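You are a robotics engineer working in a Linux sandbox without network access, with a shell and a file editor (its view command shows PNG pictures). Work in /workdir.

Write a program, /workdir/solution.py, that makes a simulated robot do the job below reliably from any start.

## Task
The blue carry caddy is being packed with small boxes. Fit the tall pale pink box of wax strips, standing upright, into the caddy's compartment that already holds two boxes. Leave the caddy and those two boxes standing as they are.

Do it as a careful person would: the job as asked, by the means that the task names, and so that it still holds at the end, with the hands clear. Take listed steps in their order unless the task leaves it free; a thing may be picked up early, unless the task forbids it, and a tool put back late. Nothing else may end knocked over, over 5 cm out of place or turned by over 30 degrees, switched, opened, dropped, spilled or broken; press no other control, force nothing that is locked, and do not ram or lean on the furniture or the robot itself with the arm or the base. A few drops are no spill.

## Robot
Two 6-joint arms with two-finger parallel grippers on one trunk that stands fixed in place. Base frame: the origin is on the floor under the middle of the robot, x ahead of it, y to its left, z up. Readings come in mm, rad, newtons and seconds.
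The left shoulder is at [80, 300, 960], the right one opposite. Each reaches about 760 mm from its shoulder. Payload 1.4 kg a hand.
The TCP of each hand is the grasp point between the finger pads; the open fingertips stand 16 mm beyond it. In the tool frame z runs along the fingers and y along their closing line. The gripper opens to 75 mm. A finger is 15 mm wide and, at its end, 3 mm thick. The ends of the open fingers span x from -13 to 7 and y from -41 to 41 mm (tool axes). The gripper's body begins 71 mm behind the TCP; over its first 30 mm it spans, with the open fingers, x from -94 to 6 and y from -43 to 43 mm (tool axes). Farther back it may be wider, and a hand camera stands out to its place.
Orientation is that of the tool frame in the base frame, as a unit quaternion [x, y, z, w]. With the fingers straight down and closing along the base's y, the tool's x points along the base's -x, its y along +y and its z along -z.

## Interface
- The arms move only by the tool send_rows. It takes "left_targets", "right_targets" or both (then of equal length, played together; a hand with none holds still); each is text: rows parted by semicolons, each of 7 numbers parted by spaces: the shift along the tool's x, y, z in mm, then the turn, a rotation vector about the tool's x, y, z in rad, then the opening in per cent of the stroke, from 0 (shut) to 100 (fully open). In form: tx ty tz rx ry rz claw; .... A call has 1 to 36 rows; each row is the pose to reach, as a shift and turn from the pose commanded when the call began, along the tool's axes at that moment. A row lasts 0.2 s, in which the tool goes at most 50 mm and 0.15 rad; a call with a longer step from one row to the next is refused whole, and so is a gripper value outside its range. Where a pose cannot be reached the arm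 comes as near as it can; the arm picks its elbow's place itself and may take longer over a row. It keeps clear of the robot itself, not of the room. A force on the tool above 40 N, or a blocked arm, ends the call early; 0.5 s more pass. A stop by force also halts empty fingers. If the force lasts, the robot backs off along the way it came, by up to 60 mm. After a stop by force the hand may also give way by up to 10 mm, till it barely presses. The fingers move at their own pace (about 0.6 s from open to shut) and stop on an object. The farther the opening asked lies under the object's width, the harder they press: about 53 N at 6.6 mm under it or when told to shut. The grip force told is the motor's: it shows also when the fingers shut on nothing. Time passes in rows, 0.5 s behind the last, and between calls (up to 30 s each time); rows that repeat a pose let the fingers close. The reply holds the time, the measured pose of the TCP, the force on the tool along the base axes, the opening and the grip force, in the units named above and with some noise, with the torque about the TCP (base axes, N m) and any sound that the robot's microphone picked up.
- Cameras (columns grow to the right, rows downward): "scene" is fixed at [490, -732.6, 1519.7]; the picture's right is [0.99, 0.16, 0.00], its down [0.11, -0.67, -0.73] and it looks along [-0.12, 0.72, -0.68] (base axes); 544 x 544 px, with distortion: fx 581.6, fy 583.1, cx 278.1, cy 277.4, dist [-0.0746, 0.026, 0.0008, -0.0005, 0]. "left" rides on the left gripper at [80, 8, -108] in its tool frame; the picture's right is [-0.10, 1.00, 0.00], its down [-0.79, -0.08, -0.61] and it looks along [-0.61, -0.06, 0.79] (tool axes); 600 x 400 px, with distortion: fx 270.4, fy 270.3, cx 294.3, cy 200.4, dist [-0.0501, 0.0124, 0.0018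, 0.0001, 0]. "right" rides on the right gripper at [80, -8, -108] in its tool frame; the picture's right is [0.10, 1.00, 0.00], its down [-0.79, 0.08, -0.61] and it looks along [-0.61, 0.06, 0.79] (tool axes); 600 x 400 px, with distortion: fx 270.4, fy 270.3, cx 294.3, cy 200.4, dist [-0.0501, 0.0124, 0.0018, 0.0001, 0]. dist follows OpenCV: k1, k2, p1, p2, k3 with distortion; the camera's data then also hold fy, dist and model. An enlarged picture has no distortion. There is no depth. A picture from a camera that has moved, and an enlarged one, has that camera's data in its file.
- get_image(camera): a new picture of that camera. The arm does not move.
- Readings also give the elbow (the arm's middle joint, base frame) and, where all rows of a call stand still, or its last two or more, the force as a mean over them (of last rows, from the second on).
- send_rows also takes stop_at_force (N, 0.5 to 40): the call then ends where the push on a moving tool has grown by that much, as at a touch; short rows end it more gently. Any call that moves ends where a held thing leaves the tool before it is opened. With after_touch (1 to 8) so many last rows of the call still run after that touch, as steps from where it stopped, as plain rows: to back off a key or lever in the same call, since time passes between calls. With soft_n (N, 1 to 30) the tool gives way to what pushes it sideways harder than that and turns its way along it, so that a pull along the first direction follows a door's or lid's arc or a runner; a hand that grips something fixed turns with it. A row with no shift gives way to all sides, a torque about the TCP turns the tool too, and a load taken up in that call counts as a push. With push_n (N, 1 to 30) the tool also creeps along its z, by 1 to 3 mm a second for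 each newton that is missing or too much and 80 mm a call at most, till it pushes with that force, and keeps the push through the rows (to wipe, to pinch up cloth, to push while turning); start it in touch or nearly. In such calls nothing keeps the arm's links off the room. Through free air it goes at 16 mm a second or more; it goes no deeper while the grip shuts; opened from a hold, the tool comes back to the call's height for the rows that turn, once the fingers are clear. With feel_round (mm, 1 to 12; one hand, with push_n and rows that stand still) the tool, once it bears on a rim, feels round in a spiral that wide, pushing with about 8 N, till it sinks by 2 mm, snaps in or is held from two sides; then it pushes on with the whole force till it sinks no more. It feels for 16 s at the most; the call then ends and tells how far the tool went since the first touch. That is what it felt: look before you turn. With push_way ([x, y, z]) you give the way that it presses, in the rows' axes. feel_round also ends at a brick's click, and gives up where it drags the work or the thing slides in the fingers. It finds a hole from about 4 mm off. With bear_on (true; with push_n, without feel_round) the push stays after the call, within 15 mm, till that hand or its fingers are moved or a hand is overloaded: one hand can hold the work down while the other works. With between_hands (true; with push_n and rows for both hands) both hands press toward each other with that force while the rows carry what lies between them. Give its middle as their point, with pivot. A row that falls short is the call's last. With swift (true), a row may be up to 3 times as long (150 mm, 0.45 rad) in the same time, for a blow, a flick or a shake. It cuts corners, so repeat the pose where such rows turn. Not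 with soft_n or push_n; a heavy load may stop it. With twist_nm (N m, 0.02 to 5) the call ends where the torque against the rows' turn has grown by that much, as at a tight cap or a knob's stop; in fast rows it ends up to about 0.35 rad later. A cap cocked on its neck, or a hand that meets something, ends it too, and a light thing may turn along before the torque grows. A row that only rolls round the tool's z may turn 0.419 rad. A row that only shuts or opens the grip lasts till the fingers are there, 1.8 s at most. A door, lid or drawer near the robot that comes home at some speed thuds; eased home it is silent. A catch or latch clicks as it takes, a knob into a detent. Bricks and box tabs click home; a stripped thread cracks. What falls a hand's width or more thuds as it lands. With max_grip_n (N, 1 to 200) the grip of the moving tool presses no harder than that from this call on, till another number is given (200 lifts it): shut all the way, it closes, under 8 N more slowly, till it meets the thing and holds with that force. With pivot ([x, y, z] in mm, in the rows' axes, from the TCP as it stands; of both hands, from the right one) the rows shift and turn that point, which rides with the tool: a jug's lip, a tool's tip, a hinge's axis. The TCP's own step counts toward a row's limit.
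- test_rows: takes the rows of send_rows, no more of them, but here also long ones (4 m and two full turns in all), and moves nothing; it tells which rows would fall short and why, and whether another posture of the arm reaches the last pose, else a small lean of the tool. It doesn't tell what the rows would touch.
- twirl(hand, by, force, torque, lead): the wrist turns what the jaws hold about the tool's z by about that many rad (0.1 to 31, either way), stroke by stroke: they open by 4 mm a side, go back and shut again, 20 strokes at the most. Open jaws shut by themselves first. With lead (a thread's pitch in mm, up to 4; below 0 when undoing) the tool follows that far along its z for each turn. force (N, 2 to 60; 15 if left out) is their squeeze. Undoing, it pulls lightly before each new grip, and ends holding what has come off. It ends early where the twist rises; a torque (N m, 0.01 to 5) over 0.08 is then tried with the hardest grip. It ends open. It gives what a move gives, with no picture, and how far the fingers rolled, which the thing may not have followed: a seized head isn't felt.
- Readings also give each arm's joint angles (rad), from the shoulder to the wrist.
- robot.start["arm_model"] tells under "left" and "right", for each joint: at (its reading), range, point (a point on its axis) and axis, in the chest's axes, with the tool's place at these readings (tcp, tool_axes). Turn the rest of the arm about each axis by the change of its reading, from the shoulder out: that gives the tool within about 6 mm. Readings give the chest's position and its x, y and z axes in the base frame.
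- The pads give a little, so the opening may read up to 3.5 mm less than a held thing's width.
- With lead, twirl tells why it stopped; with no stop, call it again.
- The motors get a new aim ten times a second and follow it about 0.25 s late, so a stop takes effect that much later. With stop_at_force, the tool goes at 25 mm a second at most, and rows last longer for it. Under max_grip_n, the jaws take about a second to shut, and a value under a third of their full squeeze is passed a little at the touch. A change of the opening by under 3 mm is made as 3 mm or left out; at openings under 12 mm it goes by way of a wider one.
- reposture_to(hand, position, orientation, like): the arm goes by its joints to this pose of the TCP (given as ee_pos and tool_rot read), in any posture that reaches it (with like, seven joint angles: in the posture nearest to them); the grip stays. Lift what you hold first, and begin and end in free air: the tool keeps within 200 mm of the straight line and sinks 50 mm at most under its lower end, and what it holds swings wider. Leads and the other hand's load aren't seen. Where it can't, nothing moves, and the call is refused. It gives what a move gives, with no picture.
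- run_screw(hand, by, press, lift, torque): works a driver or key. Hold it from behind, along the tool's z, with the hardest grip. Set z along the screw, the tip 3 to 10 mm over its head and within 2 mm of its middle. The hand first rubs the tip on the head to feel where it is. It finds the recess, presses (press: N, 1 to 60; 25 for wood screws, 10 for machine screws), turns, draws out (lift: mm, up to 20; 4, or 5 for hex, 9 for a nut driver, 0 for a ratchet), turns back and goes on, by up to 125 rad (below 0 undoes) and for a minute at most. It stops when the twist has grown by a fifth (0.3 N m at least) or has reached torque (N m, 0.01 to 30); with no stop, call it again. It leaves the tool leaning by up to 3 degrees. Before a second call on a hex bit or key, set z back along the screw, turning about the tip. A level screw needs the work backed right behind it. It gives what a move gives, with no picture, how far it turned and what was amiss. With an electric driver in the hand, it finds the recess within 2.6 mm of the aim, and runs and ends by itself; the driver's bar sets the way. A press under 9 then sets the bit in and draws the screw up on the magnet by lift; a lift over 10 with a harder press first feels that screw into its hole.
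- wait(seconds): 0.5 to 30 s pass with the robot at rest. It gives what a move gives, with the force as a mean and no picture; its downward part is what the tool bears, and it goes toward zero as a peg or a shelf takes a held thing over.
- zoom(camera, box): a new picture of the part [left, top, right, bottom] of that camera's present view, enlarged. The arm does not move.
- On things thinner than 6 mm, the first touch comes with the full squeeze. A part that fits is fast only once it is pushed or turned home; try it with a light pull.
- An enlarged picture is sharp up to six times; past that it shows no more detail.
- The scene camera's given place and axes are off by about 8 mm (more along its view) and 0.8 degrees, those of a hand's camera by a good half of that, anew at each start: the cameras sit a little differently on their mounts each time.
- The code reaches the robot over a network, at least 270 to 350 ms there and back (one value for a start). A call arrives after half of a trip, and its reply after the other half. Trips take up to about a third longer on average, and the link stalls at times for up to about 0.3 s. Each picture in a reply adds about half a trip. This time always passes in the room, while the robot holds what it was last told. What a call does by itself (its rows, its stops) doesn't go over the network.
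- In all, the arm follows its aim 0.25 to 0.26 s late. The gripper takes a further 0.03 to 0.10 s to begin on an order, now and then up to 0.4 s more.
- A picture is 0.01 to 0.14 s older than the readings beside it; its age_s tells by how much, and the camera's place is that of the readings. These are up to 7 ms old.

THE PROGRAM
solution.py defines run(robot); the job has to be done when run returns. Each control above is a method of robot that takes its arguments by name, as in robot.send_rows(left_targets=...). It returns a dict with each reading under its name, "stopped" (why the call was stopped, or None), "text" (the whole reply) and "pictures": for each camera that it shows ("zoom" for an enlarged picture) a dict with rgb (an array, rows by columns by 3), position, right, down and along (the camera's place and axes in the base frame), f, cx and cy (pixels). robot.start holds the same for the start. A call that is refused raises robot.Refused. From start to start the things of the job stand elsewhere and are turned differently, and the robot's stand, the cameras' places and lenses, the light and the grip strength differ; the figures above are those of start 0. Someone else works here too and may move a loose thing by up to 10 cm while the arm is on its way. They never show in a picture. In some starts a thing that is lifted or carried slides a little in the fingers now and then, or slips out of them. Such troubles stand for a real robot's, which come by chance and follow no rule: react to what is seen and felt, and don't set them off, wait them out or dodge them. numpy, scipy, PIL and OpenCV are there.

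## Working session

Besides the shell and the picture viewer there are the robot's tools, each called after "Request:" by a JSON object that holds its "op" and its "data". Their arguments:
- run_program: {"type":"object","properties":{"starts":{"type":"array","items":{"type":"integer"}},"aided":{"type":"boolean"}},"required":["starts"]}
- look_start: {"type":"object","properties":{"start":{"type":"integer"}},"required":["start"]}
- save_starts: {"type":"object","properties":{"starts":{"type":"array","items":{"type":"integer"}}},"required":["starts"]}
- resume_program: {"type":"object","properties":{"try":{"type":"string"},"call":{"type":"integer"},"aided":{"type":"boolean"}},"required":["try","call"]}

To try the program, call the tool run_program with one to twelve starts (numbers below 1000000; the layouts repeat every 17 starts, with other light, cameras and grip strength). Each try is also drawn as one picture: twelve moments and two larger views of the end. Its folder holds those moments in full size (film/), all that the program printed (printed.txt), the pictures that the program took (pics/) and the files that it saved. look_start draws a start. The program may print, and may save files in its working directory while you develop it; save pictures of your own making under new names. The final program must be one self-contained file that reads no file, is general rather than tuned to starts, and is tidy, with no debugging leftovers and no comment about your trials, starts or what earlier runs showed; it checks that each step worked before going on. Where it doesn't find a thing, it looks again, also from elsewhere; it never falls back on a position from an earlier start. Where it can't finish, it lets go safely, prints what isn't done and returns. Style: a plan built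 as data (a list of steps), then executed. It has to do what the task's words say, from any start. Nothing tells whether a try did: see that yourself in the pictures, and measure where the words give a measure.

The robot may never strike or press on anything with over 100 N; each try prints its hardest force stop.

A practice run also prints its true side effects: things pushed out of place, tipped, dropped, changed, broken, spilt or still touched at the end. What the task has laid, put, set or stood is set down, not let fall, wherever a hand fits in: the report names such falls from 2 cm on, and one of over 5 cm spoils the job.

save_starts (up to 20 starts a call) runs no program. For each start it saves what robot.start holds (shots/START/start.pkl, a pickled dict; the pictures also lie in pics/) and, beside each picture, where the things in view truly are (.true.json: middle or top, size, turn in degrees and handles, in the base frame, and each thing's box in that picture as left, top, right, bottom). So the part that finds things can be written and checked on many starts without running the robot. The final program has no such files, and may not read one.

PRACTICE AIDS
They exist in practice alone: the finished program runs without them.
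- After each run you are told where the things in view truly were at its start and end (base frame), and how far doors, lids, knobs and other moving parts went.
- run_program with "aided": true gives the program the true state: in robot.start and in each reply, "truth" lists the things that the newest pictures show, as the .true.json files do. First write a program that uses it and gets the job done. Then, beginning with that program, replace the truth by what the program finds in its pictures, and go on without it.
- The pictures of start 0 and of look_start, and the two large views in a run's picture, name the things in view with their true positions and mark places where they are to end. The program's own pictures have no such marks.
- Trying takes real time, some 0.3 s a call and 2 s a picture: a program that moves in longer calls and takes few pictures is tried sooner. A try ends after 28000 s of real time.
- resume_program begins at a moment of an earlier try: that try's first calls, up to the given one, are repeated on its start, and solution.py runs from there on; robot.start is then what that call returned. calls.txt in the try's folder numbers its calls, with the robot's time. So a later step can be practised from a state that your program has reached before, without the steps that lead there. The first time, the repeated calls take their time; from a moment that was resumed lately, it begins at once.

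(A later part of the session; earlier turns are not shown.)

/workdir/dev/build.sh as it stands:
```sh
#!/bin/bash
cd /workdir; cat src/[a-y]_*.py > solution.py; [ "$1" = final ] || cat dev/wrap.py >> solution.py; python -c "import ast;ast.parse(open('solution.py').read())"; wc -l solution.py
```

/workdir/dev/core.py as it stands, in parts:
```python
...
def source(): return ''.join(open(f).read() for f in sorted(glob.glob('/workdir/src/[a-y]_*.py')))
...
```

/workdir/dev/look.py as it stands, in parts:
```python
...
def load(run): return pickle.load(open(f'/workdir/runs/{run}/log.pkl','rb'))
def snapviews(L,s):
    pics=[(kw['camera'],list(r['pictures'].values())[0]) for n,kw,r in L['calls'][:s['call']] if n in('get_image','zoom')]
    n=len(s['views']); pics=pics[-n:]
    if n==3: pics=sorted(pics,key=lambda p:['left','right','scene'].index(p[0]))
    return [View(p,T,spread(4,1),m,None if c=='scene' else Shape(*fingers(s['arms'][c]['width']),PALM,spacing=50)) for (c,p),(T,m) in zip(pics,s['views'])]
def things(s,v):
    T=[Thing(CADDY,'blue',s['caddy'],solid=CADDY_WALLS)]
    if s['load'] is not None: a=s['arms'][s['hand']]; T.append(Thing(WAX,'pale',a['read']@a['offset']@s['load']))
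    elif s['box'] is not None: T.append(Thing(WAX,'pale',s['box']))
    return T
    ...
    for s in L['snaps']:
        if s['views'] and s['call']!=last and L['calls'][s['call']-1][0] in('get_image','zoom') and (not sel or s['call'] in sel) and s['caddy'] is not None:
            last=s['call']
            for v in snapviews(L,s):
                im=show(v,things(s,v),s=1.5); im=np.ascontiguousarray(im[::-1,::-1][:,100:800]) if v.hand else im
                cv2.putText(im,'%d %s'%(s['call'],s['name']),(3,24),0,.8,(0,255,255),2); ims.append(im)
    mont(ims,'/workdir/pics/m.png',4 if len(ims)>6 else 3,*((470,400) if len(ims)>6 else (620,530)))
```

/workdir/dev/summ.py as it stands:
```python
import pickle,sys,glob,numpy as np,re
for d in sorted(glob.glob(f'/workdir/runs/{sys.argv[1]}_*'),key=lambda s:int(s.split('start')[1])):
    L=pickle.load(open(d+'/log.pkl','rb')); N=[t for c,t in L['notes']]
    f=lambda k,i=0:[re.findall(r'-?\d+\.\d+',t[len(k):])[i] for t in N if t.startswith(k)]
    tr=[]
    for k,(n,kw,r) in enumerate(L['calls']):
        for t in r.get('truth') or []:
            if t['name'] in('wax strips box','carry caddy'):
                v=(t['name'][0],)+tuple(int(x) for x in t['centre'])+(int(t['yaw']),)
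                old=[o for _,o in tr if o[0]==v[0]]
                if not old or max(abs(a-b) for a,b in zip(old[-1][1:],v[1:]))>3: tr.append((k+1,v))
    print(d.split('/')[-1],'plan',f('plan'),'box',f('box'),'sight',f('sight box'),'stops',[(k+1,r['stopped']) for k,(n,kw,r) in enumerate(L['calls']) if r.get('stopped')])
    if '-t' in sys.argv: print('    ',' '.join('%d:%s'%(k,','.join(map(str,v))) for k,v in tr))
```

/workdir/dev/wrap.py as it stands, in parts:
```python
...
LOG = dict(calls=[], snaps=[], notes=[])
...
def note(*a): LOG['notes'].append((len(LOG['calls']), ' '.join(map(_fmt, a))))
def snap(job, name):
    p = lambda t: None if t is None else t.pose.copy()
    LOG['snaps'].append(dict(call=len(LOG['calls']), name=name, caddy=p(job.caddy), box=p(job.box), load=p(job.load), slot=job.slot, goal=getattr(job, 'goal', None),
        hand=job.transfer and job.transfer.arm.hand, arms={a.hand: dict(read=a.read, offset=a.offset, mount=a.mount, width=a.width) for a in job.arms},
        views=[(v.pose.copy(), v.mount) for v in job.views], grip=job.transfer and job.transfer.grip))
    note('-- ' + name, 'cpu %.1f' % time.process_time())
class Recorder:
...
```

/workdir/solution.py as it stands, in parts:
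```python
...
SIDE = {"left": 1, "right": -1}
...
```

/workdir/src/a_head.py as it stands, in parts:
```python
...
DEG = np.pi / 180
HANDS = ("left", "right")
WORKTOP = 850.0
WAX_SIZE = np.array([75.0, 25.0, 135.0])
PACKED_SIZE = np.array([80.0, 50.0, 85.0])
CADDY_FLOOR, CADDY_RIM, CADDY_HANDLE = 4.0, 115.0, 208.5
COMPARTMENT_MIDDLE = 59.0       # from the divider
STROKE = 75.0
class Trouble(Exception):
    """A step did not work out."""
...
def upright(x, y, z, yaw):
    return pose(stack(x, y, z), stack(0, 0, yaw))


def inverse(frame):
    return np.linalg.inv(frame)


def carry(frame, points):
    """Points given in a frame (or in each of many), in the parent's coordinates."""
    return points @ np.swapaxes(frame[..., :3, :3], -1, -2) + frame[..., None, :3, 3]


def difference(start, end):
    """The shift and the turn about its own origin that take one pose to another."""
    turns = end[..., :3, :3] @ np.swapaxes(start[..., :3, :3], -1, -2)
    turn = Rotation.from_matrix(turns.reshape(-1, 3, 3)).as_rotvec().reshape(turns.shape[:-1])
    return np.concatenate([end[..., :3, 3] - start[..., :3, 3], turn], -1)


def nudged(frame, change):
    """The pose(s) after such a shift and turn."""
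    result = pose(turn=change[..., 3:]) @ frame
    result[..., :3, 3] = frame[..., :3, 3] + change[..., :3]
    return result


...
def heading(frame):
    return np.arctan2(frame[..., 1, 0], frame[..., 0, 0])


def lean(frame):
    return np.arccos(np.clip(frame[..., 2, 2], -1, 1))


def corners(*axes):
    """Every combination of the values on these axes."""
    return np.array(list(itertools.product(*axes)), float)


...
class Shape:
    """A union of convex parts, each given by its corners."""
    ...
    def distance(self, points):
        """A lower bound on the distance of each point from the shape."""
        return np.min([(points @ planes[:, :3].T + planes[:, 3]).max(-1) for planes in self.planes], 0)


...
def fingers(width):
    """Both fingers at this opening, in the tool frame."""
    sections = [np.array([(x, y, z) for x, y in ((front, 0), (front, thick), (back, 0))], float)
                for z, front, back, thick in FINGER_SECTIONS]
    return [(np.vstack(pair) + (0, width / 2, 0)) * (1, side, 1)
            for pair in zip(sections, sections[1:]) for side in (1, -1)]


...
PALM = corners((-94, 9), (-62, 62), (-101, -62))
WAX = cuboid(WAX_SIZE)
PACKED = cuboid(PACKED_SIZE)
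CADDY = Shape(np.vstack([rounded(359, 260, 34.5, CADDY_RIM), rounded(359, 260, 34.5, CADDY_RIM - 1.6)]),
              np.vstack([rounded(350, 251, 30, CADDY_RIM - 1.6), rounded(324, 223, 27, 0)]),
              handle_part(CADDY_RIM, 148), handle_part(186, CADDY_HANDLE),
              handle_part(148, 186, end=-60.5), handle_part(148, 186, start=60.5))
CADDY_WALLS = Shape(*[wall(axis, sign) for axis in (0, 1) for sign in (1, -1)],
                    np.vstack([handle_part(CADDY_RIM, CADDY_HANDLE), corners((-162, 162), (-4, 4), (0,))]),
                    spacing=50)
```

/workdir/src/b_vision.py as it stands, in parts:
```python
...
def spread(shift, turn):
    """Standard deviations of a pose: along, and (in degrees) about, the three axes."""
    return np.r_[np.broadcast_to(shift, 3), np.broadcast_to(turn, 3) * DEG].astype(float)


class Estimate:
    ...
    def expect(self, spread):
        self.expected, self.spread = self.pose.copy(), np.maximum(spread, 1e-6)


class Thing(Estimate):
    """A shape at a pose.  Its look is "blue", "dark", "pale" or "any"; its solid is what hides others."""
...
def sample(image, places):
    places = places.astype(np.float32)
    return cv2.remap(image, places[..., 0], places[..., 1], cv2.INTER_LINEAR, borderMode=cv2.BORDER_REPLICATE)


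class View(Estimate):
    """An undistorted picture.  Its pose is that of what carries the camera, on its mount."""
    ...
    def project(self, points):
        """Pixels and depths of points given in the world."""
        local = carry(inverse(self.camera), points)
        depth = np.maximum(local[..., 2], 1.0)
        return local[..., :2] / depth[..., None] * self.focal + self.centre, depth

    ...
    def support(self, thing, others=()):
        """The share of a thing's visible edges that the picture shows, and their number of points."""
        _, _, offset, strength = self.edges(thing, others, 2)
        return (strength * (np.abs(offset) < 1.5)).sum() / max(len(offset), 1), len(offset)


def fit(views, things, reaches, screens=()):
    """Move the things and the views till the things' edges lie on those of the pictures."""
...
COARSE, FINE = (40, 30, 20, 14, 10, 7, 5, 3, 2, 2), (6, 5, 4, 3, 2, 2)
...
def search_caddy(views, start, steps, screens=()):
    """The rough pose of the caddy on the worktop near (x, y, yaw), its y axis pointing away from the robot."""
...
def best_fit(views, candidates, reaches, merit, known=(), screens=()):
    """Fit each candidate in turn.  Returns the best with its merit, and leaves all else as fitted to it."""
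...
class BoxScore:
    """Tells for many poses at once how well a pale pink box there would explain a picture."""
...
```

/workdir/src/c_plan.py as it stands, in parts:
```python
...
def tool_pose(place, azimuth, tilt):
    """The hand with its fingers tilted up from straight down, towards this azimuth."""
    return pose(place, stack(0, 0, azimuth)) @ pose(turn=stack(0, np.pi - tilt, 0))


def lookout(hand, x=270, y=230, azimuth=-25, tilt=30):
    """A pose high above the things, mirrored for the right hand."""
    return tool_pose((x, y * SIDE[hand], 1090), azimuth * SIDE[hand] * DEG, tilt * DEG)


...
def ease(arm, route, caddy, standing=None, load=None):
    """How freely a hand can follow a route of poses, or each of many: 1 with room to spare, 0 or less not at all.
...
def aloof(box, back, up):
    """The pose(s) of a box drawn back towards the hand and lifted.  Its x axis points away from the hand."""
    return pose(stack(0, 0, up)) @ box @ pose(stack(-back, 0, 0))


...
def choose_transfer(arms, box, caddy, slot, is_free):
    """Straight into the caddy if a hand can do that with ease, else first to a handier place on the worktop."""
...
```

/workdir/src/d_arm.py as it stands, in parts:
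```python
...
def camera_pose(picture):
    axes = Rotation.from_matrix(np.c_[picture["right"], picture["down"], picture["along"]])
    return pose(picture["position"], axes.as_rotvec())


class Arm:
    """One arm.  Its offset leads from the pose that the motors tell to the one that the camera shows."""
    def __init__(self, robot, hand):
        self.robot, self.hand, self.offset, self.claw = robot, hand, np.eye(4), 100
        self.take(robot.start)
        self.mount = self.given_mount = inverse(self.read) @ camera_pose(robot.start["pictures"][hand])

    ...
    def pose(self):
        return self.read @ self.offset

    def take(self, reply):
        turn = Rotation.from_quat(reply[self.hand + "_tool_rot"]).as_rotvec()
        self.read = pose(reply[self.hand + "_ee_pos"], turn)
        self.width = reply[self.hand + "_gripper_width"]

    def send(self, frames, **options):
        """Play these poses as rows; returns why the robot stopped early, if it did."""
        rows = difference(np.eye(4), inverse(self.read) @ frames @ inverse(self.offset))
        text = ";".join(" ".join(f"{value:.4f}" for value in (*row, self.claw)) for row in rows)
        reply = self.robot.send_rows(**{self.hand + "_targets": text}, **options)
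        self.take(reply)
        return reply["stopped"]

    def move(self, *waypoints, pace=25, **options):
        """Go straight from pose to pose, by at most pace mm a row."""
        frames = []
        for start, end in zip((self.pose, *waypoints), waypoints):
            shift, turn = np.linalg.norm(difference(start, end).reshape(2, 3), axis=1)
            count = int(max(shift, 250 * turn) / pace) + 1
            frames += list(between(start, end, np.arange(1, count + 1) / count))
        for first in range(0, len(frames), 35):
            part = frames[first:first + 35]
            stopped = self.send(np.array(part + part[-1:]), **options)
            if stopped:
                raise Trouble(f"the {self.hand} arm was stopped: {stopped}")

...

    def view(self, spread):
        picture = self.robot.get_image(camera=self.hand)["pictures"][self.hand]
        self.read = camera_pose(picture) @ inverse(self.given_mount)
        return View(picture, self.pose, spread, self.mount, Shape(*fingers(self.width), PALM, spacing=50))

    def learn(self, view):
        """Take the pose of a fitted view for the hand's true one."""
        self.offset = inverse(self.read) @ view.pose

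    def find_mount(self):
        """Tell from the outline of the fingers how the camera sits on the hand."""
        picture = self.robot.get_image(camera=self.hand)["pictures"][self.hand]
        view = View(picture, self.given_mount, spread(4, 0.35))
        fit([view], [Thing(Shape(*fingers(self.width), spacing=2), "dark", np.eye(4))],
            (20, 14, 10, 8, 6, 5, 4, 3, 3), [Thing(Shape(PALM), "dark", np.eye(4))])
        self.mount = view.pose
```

```bash
cd /workdir; python - <<'E'
p='src/d_arm.py'; s=open(p).read()
s=s.replace("self.robot, self.hand, self.offset, self.claw = robot, hand, np.eye(4), 100","self.robot, self.hand, self.offset, self.opening = robot, hand, np.eye(4), STROKE")
s=s.replace("(*row, self.claw))","(*row, 100 * self.opening / STROKE))")
s=s.replace('''        reply = self.robot.send_rows(**{self.hand + "_targets": text}, **options)
        self.take(reply)
        return reply["stopped"]
''','''        try:
            reply = self.robot.send_rows(**{self.hand + "_targets": text}, **options)
        except self.robot.Refused as refusal:
            raise Trouble(f"the robot refused: {refusal}") from None
        self.take(reply)
        if reply["stopped"]:
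            raise Trouble(f"the {self.hand} arm was stopped: {reply['stopped']}")
''').replace('"""Play these poses as rows; returns why the robot stopped early, if it did."""','"""Play these poses as rows."""')
a=s.index('            stopped = self.send'); b=s.index('    def view(')
s=s[:a]+'''            self.send(np.array(part + part[-1:]))

    def miss(self, target):
        """How far the hand is from a pose.  A degree counts as a millimetre, and height counts less."""
        return np.linalg.norm(difference(self.pose, target) * (1, 1, 0.4, 1 / DEG, 1 / DEG, 1 / DEG))

    def reach(self, target, within, pace=25):
        """Move to a pose, and make up for what the soft joints leave."""
        for _ in range(4):
            if self.miss(target) < within:
                return
            self.move(target, pace=pace)
            if self.miss(target) > within + 12:
                raise Trouble(f"the {self.hand} arm does not get where it should")

    def open_to(self, opening, **options):
        self.opening = opening
        self.send(np.array([self.pose] * 2), **options)

'''+s[b:]
s=s.replace("def move(self, *waypoints, pace=25, **options):","def move(self, *waypoints, pace=25):")
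open(p,'w').write(s)
E
cat > src/e_job.py <<'E'

# ---------------------------------------------------------------- the job

LOOKOUTS = ((270, 230, -25, 30), (320, 150, -10, 30), (300, 330, -45, 35))
PARKED = (270, 380, -5, 35)
ROUNDS = 6
GRIP_FORCE = 14.0       # N; the carton does not bear the full squeeze


class Job:
    """What is known of the caddy and the box, and the steps that work on them."""

    def __init__(self, robot):
        self.robot = robot
        self.arms = [Arm(robot, hand) for hand in HANDS]
        self.views, self.packed = [], []
        self.caddy = self.box = self.transfer = None
        self.slot = None        # where the box is to stand, in the caddy's frame
        self.load = None        # the box in the hand's frame, while it is held
        self.done = False

    @property
    def arm(self):
        return self.transfer.arm

    # Finding the things.

    def raise_hands(self):
        for arm in self.arms:
            x, y, z = arm.pose[:3, 3]
            back = -12 * np.array([1, (y - 300 * SIDE[arm.hand]) / (x - 60), 0])
            arm.move(pose(back + (0, 0, 20)) @ arm.pose, pose(back + (0, 0, max(1005 - z, 20))) @ arm.pose,
                     lookout(arm.hand, 270, 300, 0, 30), lookout(arm.hand))
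            arm.find_mount()

    def scene_view(self):
        picture = self.robot.get_image(camera="scene")["pictures"]["scene"]
        return View(picture, camera_pose(picture), spread(6, 0.6))

    def survey(self):
        """Find the caddy and the box with all three cameras, from elsewhere if need be."""
        for spot in LOOKOUTS:
            for arm in self.arms:
                arm.opening = 8
                arm.reach(lookout(arm.hand, *spot), 15)
                arm.open_to(8)
            self.views = [arm.view(spread(7, 2.5)) for arm in self.arms] + [self.scene_view()]
            if self.find_caddy() and self.find_box():
                for arm, view in zip(self.arms, self.views):
                    arm.learn(view)
                return
        raise Trouble("the caddy, with the box standing beside it, is not to be seen")

    def find_caddy(self):
        candidates = [Thing(CADDY, "blue", search_caddy(self.views, (550, 0, yaw), (4, 6, 0)),
                            spread((40, 40, 0), (0, 0, 10)), CADDY_WALLS) for yaw in np.arange(4) * np.pi / 4]
        self.caddy, seen = best_fit(self.views, candidates, COARSE,
                                    lambda caddy: np.mean(sorted(view.support(caddy)[0] for view in self.views)[-2:]))
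        note("caddy", seen)
        for view in self.views:
            view.expect(spread(2, 0.4))
        self.caddy.expect(spread((1, 1, 0), (0, 0, 0.2)))
        return seen > 0.55

    def find_box(self):
        grid = corners(np.arange(280, 760, 7), np.arange(-450, 450, 7), np.arange(0, np.pi, 12 * DEG))
        frames = upright(grid[:, 0], grid[:, 1], WORKTOP + WAX_SIZE[2] / 2, grid[:, 2])
        frames = frames[CADDY.distance(carry(inverse(self.caddy.pose), frames[:, :3, 3])) > 10]
        judges = [BoxScore(view) for view in self.views]
        candidates = [Thing(WAX, "pale", frame, spread((10, 10, 0), (0, 0, 10)))
                      for frame in distinct(frames, sum(judge(frames) for judge in judges), 3, 25)]
        self.box, seen = best_fit(self.views, candidates, FINE,
                                  lambda box: sum(judge(box.pose[None])[0] for judge in judges), [self.caddy])
        note("box", seen, [judge(self.box.pose[None])[0] for judge in judges])
        return seen > 0.55

    def peeks(self):
        """Pictures into the caddy from close above its near rim, each from another place."""
        x, y = self.caddy.pose[:2, 3]
        options = [(ease(arm, [lookout(arm.hand), spot], self.caddy.pose)[0] - 0.2 * abs(azimuth) - 0.3 * tilt - back / 1000, arm, spot)
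                   for arm in self.arms
                   for back, azimuth, tilt in corners((150, 190), np.array([-25, 0, 25]) * DEG, np.array([30, 40, 50]) * DEG)
                   for spot in [tool_pose((x - back * np.cos(azimuth), y - back * np.sin(azimuth), 1090), azimuth, tilt)]]
        for _, arm, spot in sorted(options, key=lambda option: -option[0])[:7:3]:
            self.make_room(arm)
            arm.reach(spot, 15)
            view = arm.view(spread(6, 1.5))
            arm.reach(lookout(arm.hand), 15)
            self.caddy.expect(spread((2, 2, 0), (0, 0, 0.5)))
            fit([view], [self.caddy], COARSE[1:])
            view.expect(spread(1, 0.2))
            yield view

    def find_slot(self):
        """Find the compartment with the two boxes, and the spot in it that is farthest from them."""
        if self.slot is not None:
            return
        places, views = np.arange(-118.0, 119, 2), list(self.views)
        for view in self.peeks():
            views.append(view)
            seen, across, taken = max(self.packed_pair(views, places, side * COMPARTMENT_MIDDLE) for side in (-1, 1))
            room = np.minimum(np.abs(np.subtract.outer(places, taken)).min(1) - PACKED_SIZE[0] / 2, 155 - np.abs(places))
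            note("slot", seen, across, taken, view.support(self.caddy))
            self.shown = [view]
            if seen > 50 and room.max() > 45:
                self.packed = [pose((along, across, CADDY_FLOOR + PACKED_SIZE[2] / 2)) for along in taken]
                self.slot = pose((places[np.argmax(room)], across, CADDY_FLOOR + WAX_SIZE[2] / 2))
                return
        raise Trouble("no compartment shows two boxes and a gap")

    def packed_pair(self, views, places, across):
        """The two places along a compartment that look most like packed boxes, and how much the weaker does."""
        boxes = [Thing(PACKED, "any", self.caddy.pose @ pose((along, across, CADDY_FLOOR + PACKED_SIZE[2] / 2)))
                 for along in places]
        scores = np.array([sum((share - 0.3) * count for share, count in (view.support(box, [self.caddy]) for view in views))
                           for box in boxes])
        first = np.argmax(scores)
        second = np.argmax(np.where(np.abs(places - places[first]) > PACKED_SIZE[0] + 6, scores, -np.inf))
        note("pair", across, scores[first], scores[second], np.where(np.abs(np.subtract.outer(places, places[[first, second]])).min(1) > 86, scores, -99).max())
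        return scores[second], across, (places[first], places[second])

    def is_free(self, place):
        """Whether some picture shows nothing blue at each point around a box's foot."""
        points = carry(place, corners((-50, -25, 0, 25, 50), (-25, 0, 25), (25 - WAX_SIZE[2] / 2,)))
        blue = [sample(view.blue, view.project(points)[0][None])[0] for view in self.views]
        return (np.sort(blue, 0)[1] < 0.5).all()

    def choose(self):
        self.transfer, merit = choose_transfer(self.arms, self.box.pose, self.caddy.pose, self.slot, self.is_free)
        note("plan", self.transfer.ease, merit, self.transfer.into_caddy)
        if self.transfer.arm is None:
            self.transfer = None
            raise Trouble("neither hand has a way to carry the box")
        self.box.pose = self.transfer.source
        self.goal = inverse(self.caddy.pose) @ self.transfer.target

    # Picking the box up.

    def make_room(self, working=None):
        working = working or self.arm
        for arm in sorted(self.arms, key=lambda arm: arm is working):
            arm.reach(lookout(arm.hand, *(LOOKOUTS[0] if arm is working else PARKED)), 15)

    def open_hand(self):
        self.arm.open_to(OPEN)

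    def approach(self, share, within, pace):
        self.arm.reach(aloof(self.box.pose, *self.transfer.stand_off * share) @ self.transfer.grip, within, pace)

    def sight_box(self, doubt):
        """Find the box in the hand's picture, up to doubt mm from where it is thought to be."""
        view = self.arm.view(spread(4, 1.2))
        self.caddy.expect(spread((3, 3, 0), (0, 0, 0.5)))
        self.box.expect(spread((doubt, doubt, 0), (0, 0, doubt / 3)))
        fit([view], [self.caddy], COARSE[3:], [self.box])
        judge = BoxScore(view)
        steps = np.linspace(-doubt, doubt, 13)
        tries = self.box.pose @ upright(*corners(steps, steps, steps[3:-3:3] / 2, steps[::2] * DEG * 0.7).T)
        best = tries[np.argmax(judge(tries))]
        lower = pose((0, 0, self.box.pose[2, 3] - best[2, 3]))
        self.box.pose, view.pose = lower @ best, lower @ view.pose
        fit([view], [self.box, self.caddy], (8, *FINE))
        seen = judge(self.box.pose[None])[0]
        self.shown = [view]
        note("sight box", seen, view.support(self.box), view.support(self.caddy, [self.box]), difference(self.box.expected, self.box.pose), difference(view.expected, view.pose))
        if seen < 0.15:
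            raise Trouble("the box is not where it was")
        self.arm.learn(view)

    def grip(self):
        meant = inverse(self.transfer.grip)
        off = difference(meant, inverse(self.arm.pose) @ self.box.pose)
        self.arm.open_to(0, max_grip_n=GRIP_FORCE)
        self.load = Thing(WAX, "pale", nudged(meant, off * (1, 0, 1, 0, 1, 0)))
        self.check_grip()

    def holds_box(self):
        return self.load is not None and abs(self.arm.width - WAX_SIZE[1]) < 4

    def check_grip(self):
        if not self.holds_box():
            raise Trouble("the fingers do not hold the box")

    # Carrying it.

    @property
    def target(self):
        return self.caddy.pose @ self.goal if self.transfer.into_caddy else self.transfer.target

    def bring(self, box, within, pace):
        self.arm.reach(box @ inverse(self.load.pose), within, pace)
        self.check_grip()

    def lift(self):
        box = self.arm.pose @ self.load.pose
        self.bring(upright(*box[:2, 3], self.transfer.source[2, 3] + self.transfer.lift, heading(box)), 6, 15)

    def convey(self, back, up, within, pace):
        self.bring(aloof(self.target, back, up), within, pace)

    def sight_load(self):
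        """See how the box sits in the fingers, and where the caddy is from there."""
        view = self.arm.view(np.zeros(6))
        view.pose = np.eye(4)
        view.expect(np.zeros(6))
        self.load.expect(spread((6, 1.5, 6), (0.7, 4, 0.7)))
        caddy = Thing(CADDY, "blue", inverse(self.arm.pose) @ self.caddy.pose, solid=CADDY_WALLS)
        fit([view], [self.load], (16, 12, 8, *FINE), [caddy])
        note("load", view.support(self.load, [caddy]), difference(self.load.expected, self.load.pose))
        view.pose = self.arm.pose
        view.expect(spread(4, 1.2))
        held = Thing(WAX, "pale", view.pose @ self.load.pose)
        self.caddy.expect(spread((8, 8, 0), (0, 0, 1.5)))
        fit([view], [self.caddy], COARSE[2:], [held])
        note("caddy", view.support(self.caddy, [held]), difference(self.caddy.expected, self.caddy.pose), difference(view.expected, view.pose))
        self.shown = [view]
        self.arm.learn(view)

    def set_down(self):
        down = self.arm.read[:3, :3].T @ (0, 0, -1)
        self.arm.send(np.array([self.arm.pose] * 8), push_n=3, push_way=down.tolist())
        self.check_grip()
        self.box.pose = self.arm.pose @ self.load.pose
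        note("down", difference(self.target, self.box.pose))
        if self.box.pose[2, 3] > self.target[2, 3] + 15:
            raise Trouble("the box does not come to rest where it should")

    def let_go(self):
        self.open_hand()
        self.load = None

    def withdraw(self):
        """Draw the open hand back from the box and go up to the lookout."""
        if self.arm.pose[2, 3] < WORKTOP + WAX_SIZE[2] + 25:
            back, up = self.transfer.stand_off
            away = self.arm.pose[:3, 1] @ [[0, -1, 0], [1, 0, 0], [0, 0, 0]]
            self.arm.reach(pose(-back * away + (0, 0, up)) @ self.arm.pose, 10, 15)
        self.arm.reach(lookout(self.arm.hand), 15)

    def inspect(self):
        """Make sure that the box stands upright in the gap, and the two others as they were."""
        for view in self.peeks():
            self.box.pose = self.caddy.pose @ self.goal
            self.box.expect(spread((8, 8, 3), (4, 4, 6)))
            fit([view], [self.box], (12, 8, *FINE), [self.caddy])
            share, count = view.support(self.box, [self.caddy])
            off = difference(self.caddy.pose @ self.goal, self.box.pose)
            self.shown = [view]
            note("inspect", share, count, off, [view.support(Thing(PACKED, "any", self.caddy.pose @ frame), [self.caddy, self.box]) for frame in self.packed])
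            if share > 0.6 and count > 30 and lean(self.box.pose) < 6 * DEG and np.abs(off[:3]).max() < 25:
                self.done = True
                return
        raise Trouble("the box is not to be seen upright in the gap")

    def turn_back(self):
        self.transfer = self.transfer._replace(target=self.transfer.source, into_caddy=False)
        self.slot = None


SURVEY = [("find the caddy and the box", Job.survey),
          ("find the gap between the packed boxes", Job.find_slot),
          ("choose a hand and a grasp", Job.choose)]
PICK = [("make room", Job.make_room),
        ("open the hand", Job.open_hand),
        ("go before the box", Job.approach, 1, 8, 25),
        ("sight the box", Job.sight_box, 36),
        ("come closer", Job.approach, 0.45, 4, 15),
        ("sight the box", Job.sight_box, 12),
        ("straddle the box", Job.approach, 0, 3, 10),
        ("sight the box", Job.sight_box, 6),
        ("centre on the box", Job.approach, 0, 3, 10),
        ("grip the box", Job.grip),
        ("sight", Job.sight_load),
        ("lift the box", Job.lift),
        ("sight", Job.sight_load)]
RELEASE = [("lower the box", Job.convey, 0, 14, 4, 10),
           ("set it down", Job.set_down),
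           ("let go", Job.let_go),
           ("withdraw", Job.withdraw)]


def carry_steps(transfer):
    if not transfer.into_caddy:
        return [("carry the box across", Job.convey, 0, transfer.lift, 6, 15), ("sight", Job.sight_load)] + RELEASE
    return [("carry the box before the caddy", Job.convey, 60, transfer.lift, 10, 20),
            ("sight", Job.sight_load),
            ("carry it over the gap", Job.convey, 0, transfer.lift, 4, 15),
            ("sight", Job.sight_load),
            ("centre it over the gap", Job.convey, 0, transfer.lift, 5, 10),
            ("lower it halfway", Job.convey, 0, 65, 5, 10),
            ("sight", Job.sight_load),
            *RELEASE,
            ("check the result", Job.inspect)]


def recovery_steps(job):
    """Put a box that is held back where it stood, and clear the hand."""
    if job.transfer is None:
        return []
    if not job.holds_box():
        return RELEASE[-2:]
    return [("turn back", Job.turn_back), ("lift the box clear", Job.lift), *carry_steps(job.transfer._replace(into_caddy=False))]


def execute(job, steps):
    for name, action, *arguments in steps:
        try:
            action(job, *arguments)
        except Trouble as trouble:
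            raise Trouble(f"Could not {name}: {trouble}.") from None
        finally:
            snap(job, name)


def run(robot):
    job = Job(robot)
    execute(job, [("raise the hands", Job.raise_hands)])
    for _ in range(3):
        try:
            job.transfer = None
            execute(job, SURVEY)
            execute(job, PICK + carry_steps(job.transfer))
        except Trouble as trouble:
            print(trouble)
            execute(job, recovery_steps(job))
        if job.done:
            return
E
python - <<'E'
p='/workdir/dev/wrap.py'; s=open(p).read()
s=s.replace("views=[(v.pose.copy(), v.mount) for v in job.views],","views=[(v.call, v.pose.copy(), v.mount) for v in getattr(job, 'shown', []) + job.views if v.call > SEEN[0]],")
s=s.replace("    note('-- ' + name","    SEEN[0] = len(LOG['calls'])\n    note('-- ' + name")
s=s.replace("def snap(","SEEN = [0]\n_init = View.__init__\ndef _view(self, *a, **k): _init(self, *a, **k); self.call = len(LOG['calls'])\nView.__init__ = _view\ndef snap(")
open(p,'w').write(s)
p='/workdir/dev/look.py'; s=open(p).read()
a=s.index('def snapviews'); b=s.index('def things')
s=s[:a]+'''def snapviews(L,s):
    out=[]
    for k,T,m in s['views']:
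        n,kw,r=L['calls'][k-1]; c=kw['camera']
        out.append(View(list(r['pictures'].values())[0],T,spread(4,1),m,None if c=='scene' else Shape(*fingers(s['arms'][c]['width']),PALM,spacing=50))); out[-1].call=k
    return out
'''+s[b:]
s=s.replace("if s['views'] and s['call']!=last and L['calls'][s['call']-1][0] in('get_image','zoom') and (not sel or s['call'] in sel) and s['caddy'] is not None:","if s['caddy'] is not None:")
s=s.replace("            for v in snapviews(L,s):\n","            for v in snapviews(L,s):\n                if sel and not sel[0]<=v.call<=sel[1]: continue\n").replace("(s['call'],s['name'])","(v.call,s['name'])")
open(p,'w').write(s)
p='/workdir/dev/summ.py'; s=open(p).read()
s=s.replace("[re.findall(r'-?\\d+\\.\\d+',t[len(k):])[i] for t in N if t.startswith(k)]","' '.join((re.findall(r'-?\\d+\\.\\d+',t[len(k):])+['-'])[i] for t in N if t.startswith(k))")
s=s.replace("'stops',","'slot',f('slot'),'insp',f('inspect'),'stops',")
open(p,'w').write(s)
E
dev/build.sh
```

```text
1020 solution.py
```

Request:
{"op": "run_program", "data": {"starts": [23,24,28], "aided": true}}

```text
start 23: the program ran to its end; ended at 85 s after 40 calls; force stops 0; side effects: none; picture: runs/009_start23/film.png
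truly, at the start (base frame, mm): wax strips box middle [438.0, 98.0, 917.0], turned -108.0 degrees; washing machine start button middle [382.0, 325.0, 760.0], slid to -0.0 (shut 0.0, open 2.0); tumble dryer start button middle [362.0, -315.0, 760.0], slid to -0.0 (shut 0.0, open 2.0); tumble dryer power button middle [362.0, -210.0, 760.0], slid to -0.0 (shut 0.0, open 2.0); washing machine power button middle [382.0, 430.0, 760.0], slid to -0.0 (shut 0.0, open 2.0); cotton buds box middle [591.0, -294.0, 896.0], turned -90.0 degrees; tumble dryer water tank middle [436.0, 128.0, 768.0], slid to 0.0 (shut 0.0, open 200.0); spray bottle middle [570.0, 450.0, 985.0], turned -90.0 degrees; tumble dryer program dial middle [354.0, -55.0, 776.0], turned to 0.0 degrees (shut 0.0, open 315.0); carry caddy middle [650.0, -184.0, 955.0], turned -90.0 degrees; cotton buds box middle [591.0, -74.0, 896.0], turned -90.0 degrees; contact lenses box middle [703.0, 96.0, 875.0], turned -90.0 degrees
truly, at the end (base frame, mm): wax strips box middle [591.0, -181.0, 921.0], turned 180.0 degrees; spray bottle trigger middle [570.0, 487.0, 1075.0], turned to -0.0 degrees (shut 0.0, open 20.0); spray bottle middle [570.0, 450.0, 985.0], turned -90.0 degrees; tumble dryer power button middle [362.0, -210.0, 760.0], slid to -0.0 (shut 0.0, open 2.0); washing machine start button middle [382.0, 325.0, 760.0], slid to -0.0 (shut 0.0, open 2.0); washing machine power button middle [382.0, 430.0, 760.0], slid to -0.0 (shut 0.0, open 2.0); tumble dryer start button middle [362.0, -315.0, 760.0], slid to -0.0 (shut 0.0, open 2.0); tumble dryer program dial middle [354.0, -55.0, 776.0], turned to 0.0 degrees (shut 0.0, open 315.0); cotton buds box middle [592.0, -294.0, 896.0], turned -90.0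 degrees; washing machine program dial middle [374.0, 585.0, 776.0], turned to 0.0 degrees (shut 0.0, open 315.0); cotton buds box middle [592.0, -74.0, 896.0], turned -90.0 degrees; carry caddy middle [650.0, -184.0, 955.0], turned -90.0 degrees; tumble dryer water tank middle [436.0, 128.0, 768.0], slid to 0.0 (shut 0.0, open 200.0)
truly, parts that move: washing machine start button slides from 0 (shut) to 2 (open) mm: -0 at the start, -0 to -0 on the way, -0 at the end; tumble dryer start button slides from 0 (shut) to 2 (open) mm: -0 at the start, -0 to -0 on the way, -0 at the end; tumble dryer power button slides from 0 (shut) to 2 (open) mm: -0 at the start, -0 to -0 on the way, -0 at the end; washing machine power button slides from 0 (shut) to 2 (open) mm: -0 at the start, -0 to -0 on the way, -0 at the end; tumble dryer water tank slides from 0 (shut) to 200 (open) mm: 0 at the start, 0 to 0 on the way, 0 at the end; tumble dryer program dial turns from 0 (shut) to 315 (open) degrees: 0 at the start, 0 to 0 on the way, 0 at the end; spray bottle trigger turns from 0 (shut) to 20 (open) degrees: -0 at the start, -0 to -0 on the way, -0 at the end; washing machine program dial turns from 0 (shut) to 315 (open) degrees: 0 at the start, 0 to 0 on the way, 0 at the end

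start 24: the program ran to its end; ended at 171 s after 83 calls; force stops 0; side effects: none; picture: runs/009_start24/film.png
truly, at the start (base frame, mm): wax strips box middle [508.0, 28.0, 917.0], turned 34.0 degrees; washing machine start button middle [332.0, 275.0, 760.0], slid to -0.0 (shut 0.0, open 2.0); tumble dryer power button middle [312.0, -260.0, 760.0], slid to -0.0 (shut 0.0, open 2.0); washing machine power button middle [332.0, 380.0, 760.0], slid to -0.0 (shut 0.0, open 2.0); spray bottle middle [520.0, 400.0, 985.0], turned -90.0 degrees; tumble dryer program dial middle [304.0, -105.0, 776.0], turned to 0.0 degrees (shut 0.0, open 315.0); tumble dryer water tank middle [386.0, 78.0, 768.0], slid to 0.0 (shut 0.0, open 200.0); cotton buds box middle [651.0, -280.0, 896.0], turned -90.0 degrees; washing machine program dial middle [324.0, 535.0, 776.0], turned to 0.0 degrees (shut 0.0, open 315.0); carry caddy middle [710.0, -170.0, 955.0], turned -90.0 degrees; cotton buds box middle [651.0, -60.0, 896.0], turned -90.0 degrees; contact lenses box middle [763.0, 110.0, 875.0], turned -90.0 degrees; squeegee middle [600.0, 650.0, 862.0], turned -90.0 degrees
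truly, at the end (base frame, mm): wax strips box middle [653.0, -171.0, 921.0], turned -1.0 degrees; spray bottle trigger middle [520.0, 437.0, 1075.0], turned to -0.0 degrees (shut 0.0, open 20.0); spray bottle middle [520.0, 400.0, 985.0], turned -90.0 degrees; washing machine power button middle [332.0, 380.0, 760.0], slid to -0.0 (shut 0.0, open 2.0); tumble dryer power button middle [312.0, -260.0, 760.0], slid to -0.0 (shut 0.0, open 2.0); tumble dryer program dial middle [304.0, -105.0, 776.0], turned to 0.0 degrees (shut 0.0, open 315.0); washing machine start button middle [332.0, 275.0, 760.0], slid to -0.0 (shut 0.0, open 2.0); washing machine program dial middle [324.0, 535.0, 776.0], turned to 0.0 degrees (shut 0.0, open 315.0); tumble dryer start button middle [312.0, -365.0, 760.0], slid to -0.0 (shut 0.0, open 2.0); cotton buds box middle [650.0, -280.0, 896.0], turned -90.0 degrees; tumble dryer water tank middle [386.0, 78.0, 768.0], slid to 0.0 (shut 0.0, open 200.0)
truly, parts that move: washing machine start button slides from 0 (shut) to 2 (open) mm: -0 at the start, -0 to -0 on the way, -0 at the end; tumble dryer power button slides from 0 (shut) to 2 (open) mm: -0 at the start, -0 to -0 on the way, -0 at the end; washing machine power button slides from 0 (shut) to 2 (open) mm: -0 at the start, -0 to -0 on the way, -0 at the end; tumble dryer program dial turns from 0 (shut) to 315 (open) degrees: 0 at the start, 0 to 0 on the way, 0 at the end; tumble dryer water tank slides from 0 (shut) to 200 (open) mm: 0 at the start, 0 to 0 on the way, 0 at the end; washing machine program dial turns from 0 (shut) to 315 (open) degrees: 0 at the start, 0 to 0 on the way, 0 at the end; tumble dryer start button slides from 0 (shut) to 2 (open) mm: -0 at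 the start, -0 to -0 on the way, -0 at the end; spray bottle trigger turns from 0 (shut) to 20 (open) degrees: -0 at the start, -0 to -0 on the way, -0 at the end
Could not lower it halfway: the right arm does not get where it should.

start 28: the program ran to its end; ended at 144 s after 69 calls; force stops 0; side effects: none; picture: runs/009_start28/film.png
truly, at the start (base frame, mm): wax strips box middle [457.0, 204.0, 917.0], turned -113.0 degrees; washing machine start button middle [332.0, 325.0, 760.0], slid to -0.0 (shut 0.0, open 2.0); tumble dryer start button middle [312.0, -315.0, 760.0], slid to -0.0 (shut 0.0, open 2.0); washing machine power button middle [332.0, 430.0, 760.0], slid to -0.0 (shut 0.0, open 2.0); cotton buds box middle [438.0, -230.0, 896.0], turned -90.0 degrees; tumble dryer water tank middle [386.0, 128.0, 768.0], slid to 0.0 (shut 0.0, open 200.0); tumble dryer power button middle [312.0, -210.0, 760.0], slid to -0.0 (shut 0.0, open 2.0); spray bottle middle [520.0, 450.0, 985.0], turned -90.0 degrees; contact lenses box middle [550.0, 160.0, 875.0], turned -90.0 degrees; washing machine program dial middle [324.0, 585.0, 776.0], turned to 0.0 degrees (shut 0.0, open 315.0); carry caddy middle [497.0, -120.0, 955.0], turned -90.0 degrees; cotton buds box middle [438.0, -10.0, 896.0], turned -90.0 degrees
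truly, at the end (base frame, mm): wax strips box middle [437.0, -120.0, 921.0], turned 160.0 degrees; cotton buds box middle [438.0, -230.0, 896.0], turned -90.0 degrees; spray bottle trigger middle [520.0, 487.0, 1075.0], turned to -0.0 degrees (shut 0.0, open 20.0); spray bottle middle [520.0, 450.0, 985.0], turned -90.0 degrees; carry caddy middle [497.0, -120.0, 955.0], turned -90.0 degrees; washing machine start button middle [332.0, 325.0, 760.0], slid to -0.0 (shut 0.0, open 2.0); washing machine power button middle [332.0, 430.0, 760.0], slid to -0.0 (shut 0.0, open 2.0); cotton buds box middle [438.0, -10.0, 896.0], turned -90.0 degrees; tumble dryer program dial middle [304.0, -55.0, 776.0], turned to 0.0 degrees (shut 0.0, open 315.0); washing machine program dial middle [324.0, 585.0, 776.0], turned to 0.0 degrees (shut 0.0, open 315.0); contact lenses box middle [550.0, 160.0, 875.0], turned -90.0 degrees; tumble dryer water tank middle [386.0, 128.0, 768.0], slid to 0.0 (shut 0.0, open 200.0)
truly, parts that move: washing machine start button slides from 0 (shut) to 2 (open) mm: -0 at the start, -0 to -0 on the way, -0 at the end; tumble dryer start button slides from 0 (shut) to 2 (open) mm: -0 at the start, -0 to -0 on the way, -0 at the end; washing machine power button slides from 0 (shut) to 2 (open) mm: -0 at the start, -0 to -0 on the way, -0 at the end; tumble dryer water tank slides from 0 (shut) to 200 (open) mm: 0 at the start, 0 to 0 on the way, 0 at the end; tumble dryer power button slides from 0 (shut) to 2 (open) mm: -0 at the start, -0 to -0 on the way, -0 at the end; washing machine program dial turns from 0 (shut) to 315 (open) degrees: 0 at the start, 0 to 0 on the way, 0 at the end; tumble dryer program dial turns from 0 (shut) to 315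 (open) degrees: 0 at the start, 0 to 0 on the way, 0 at the end; spray bottle trigger turns from 0 (shut) to 20 (open) degrees: -0 at the start, -0 to -0 on the way, -0 at the end
```

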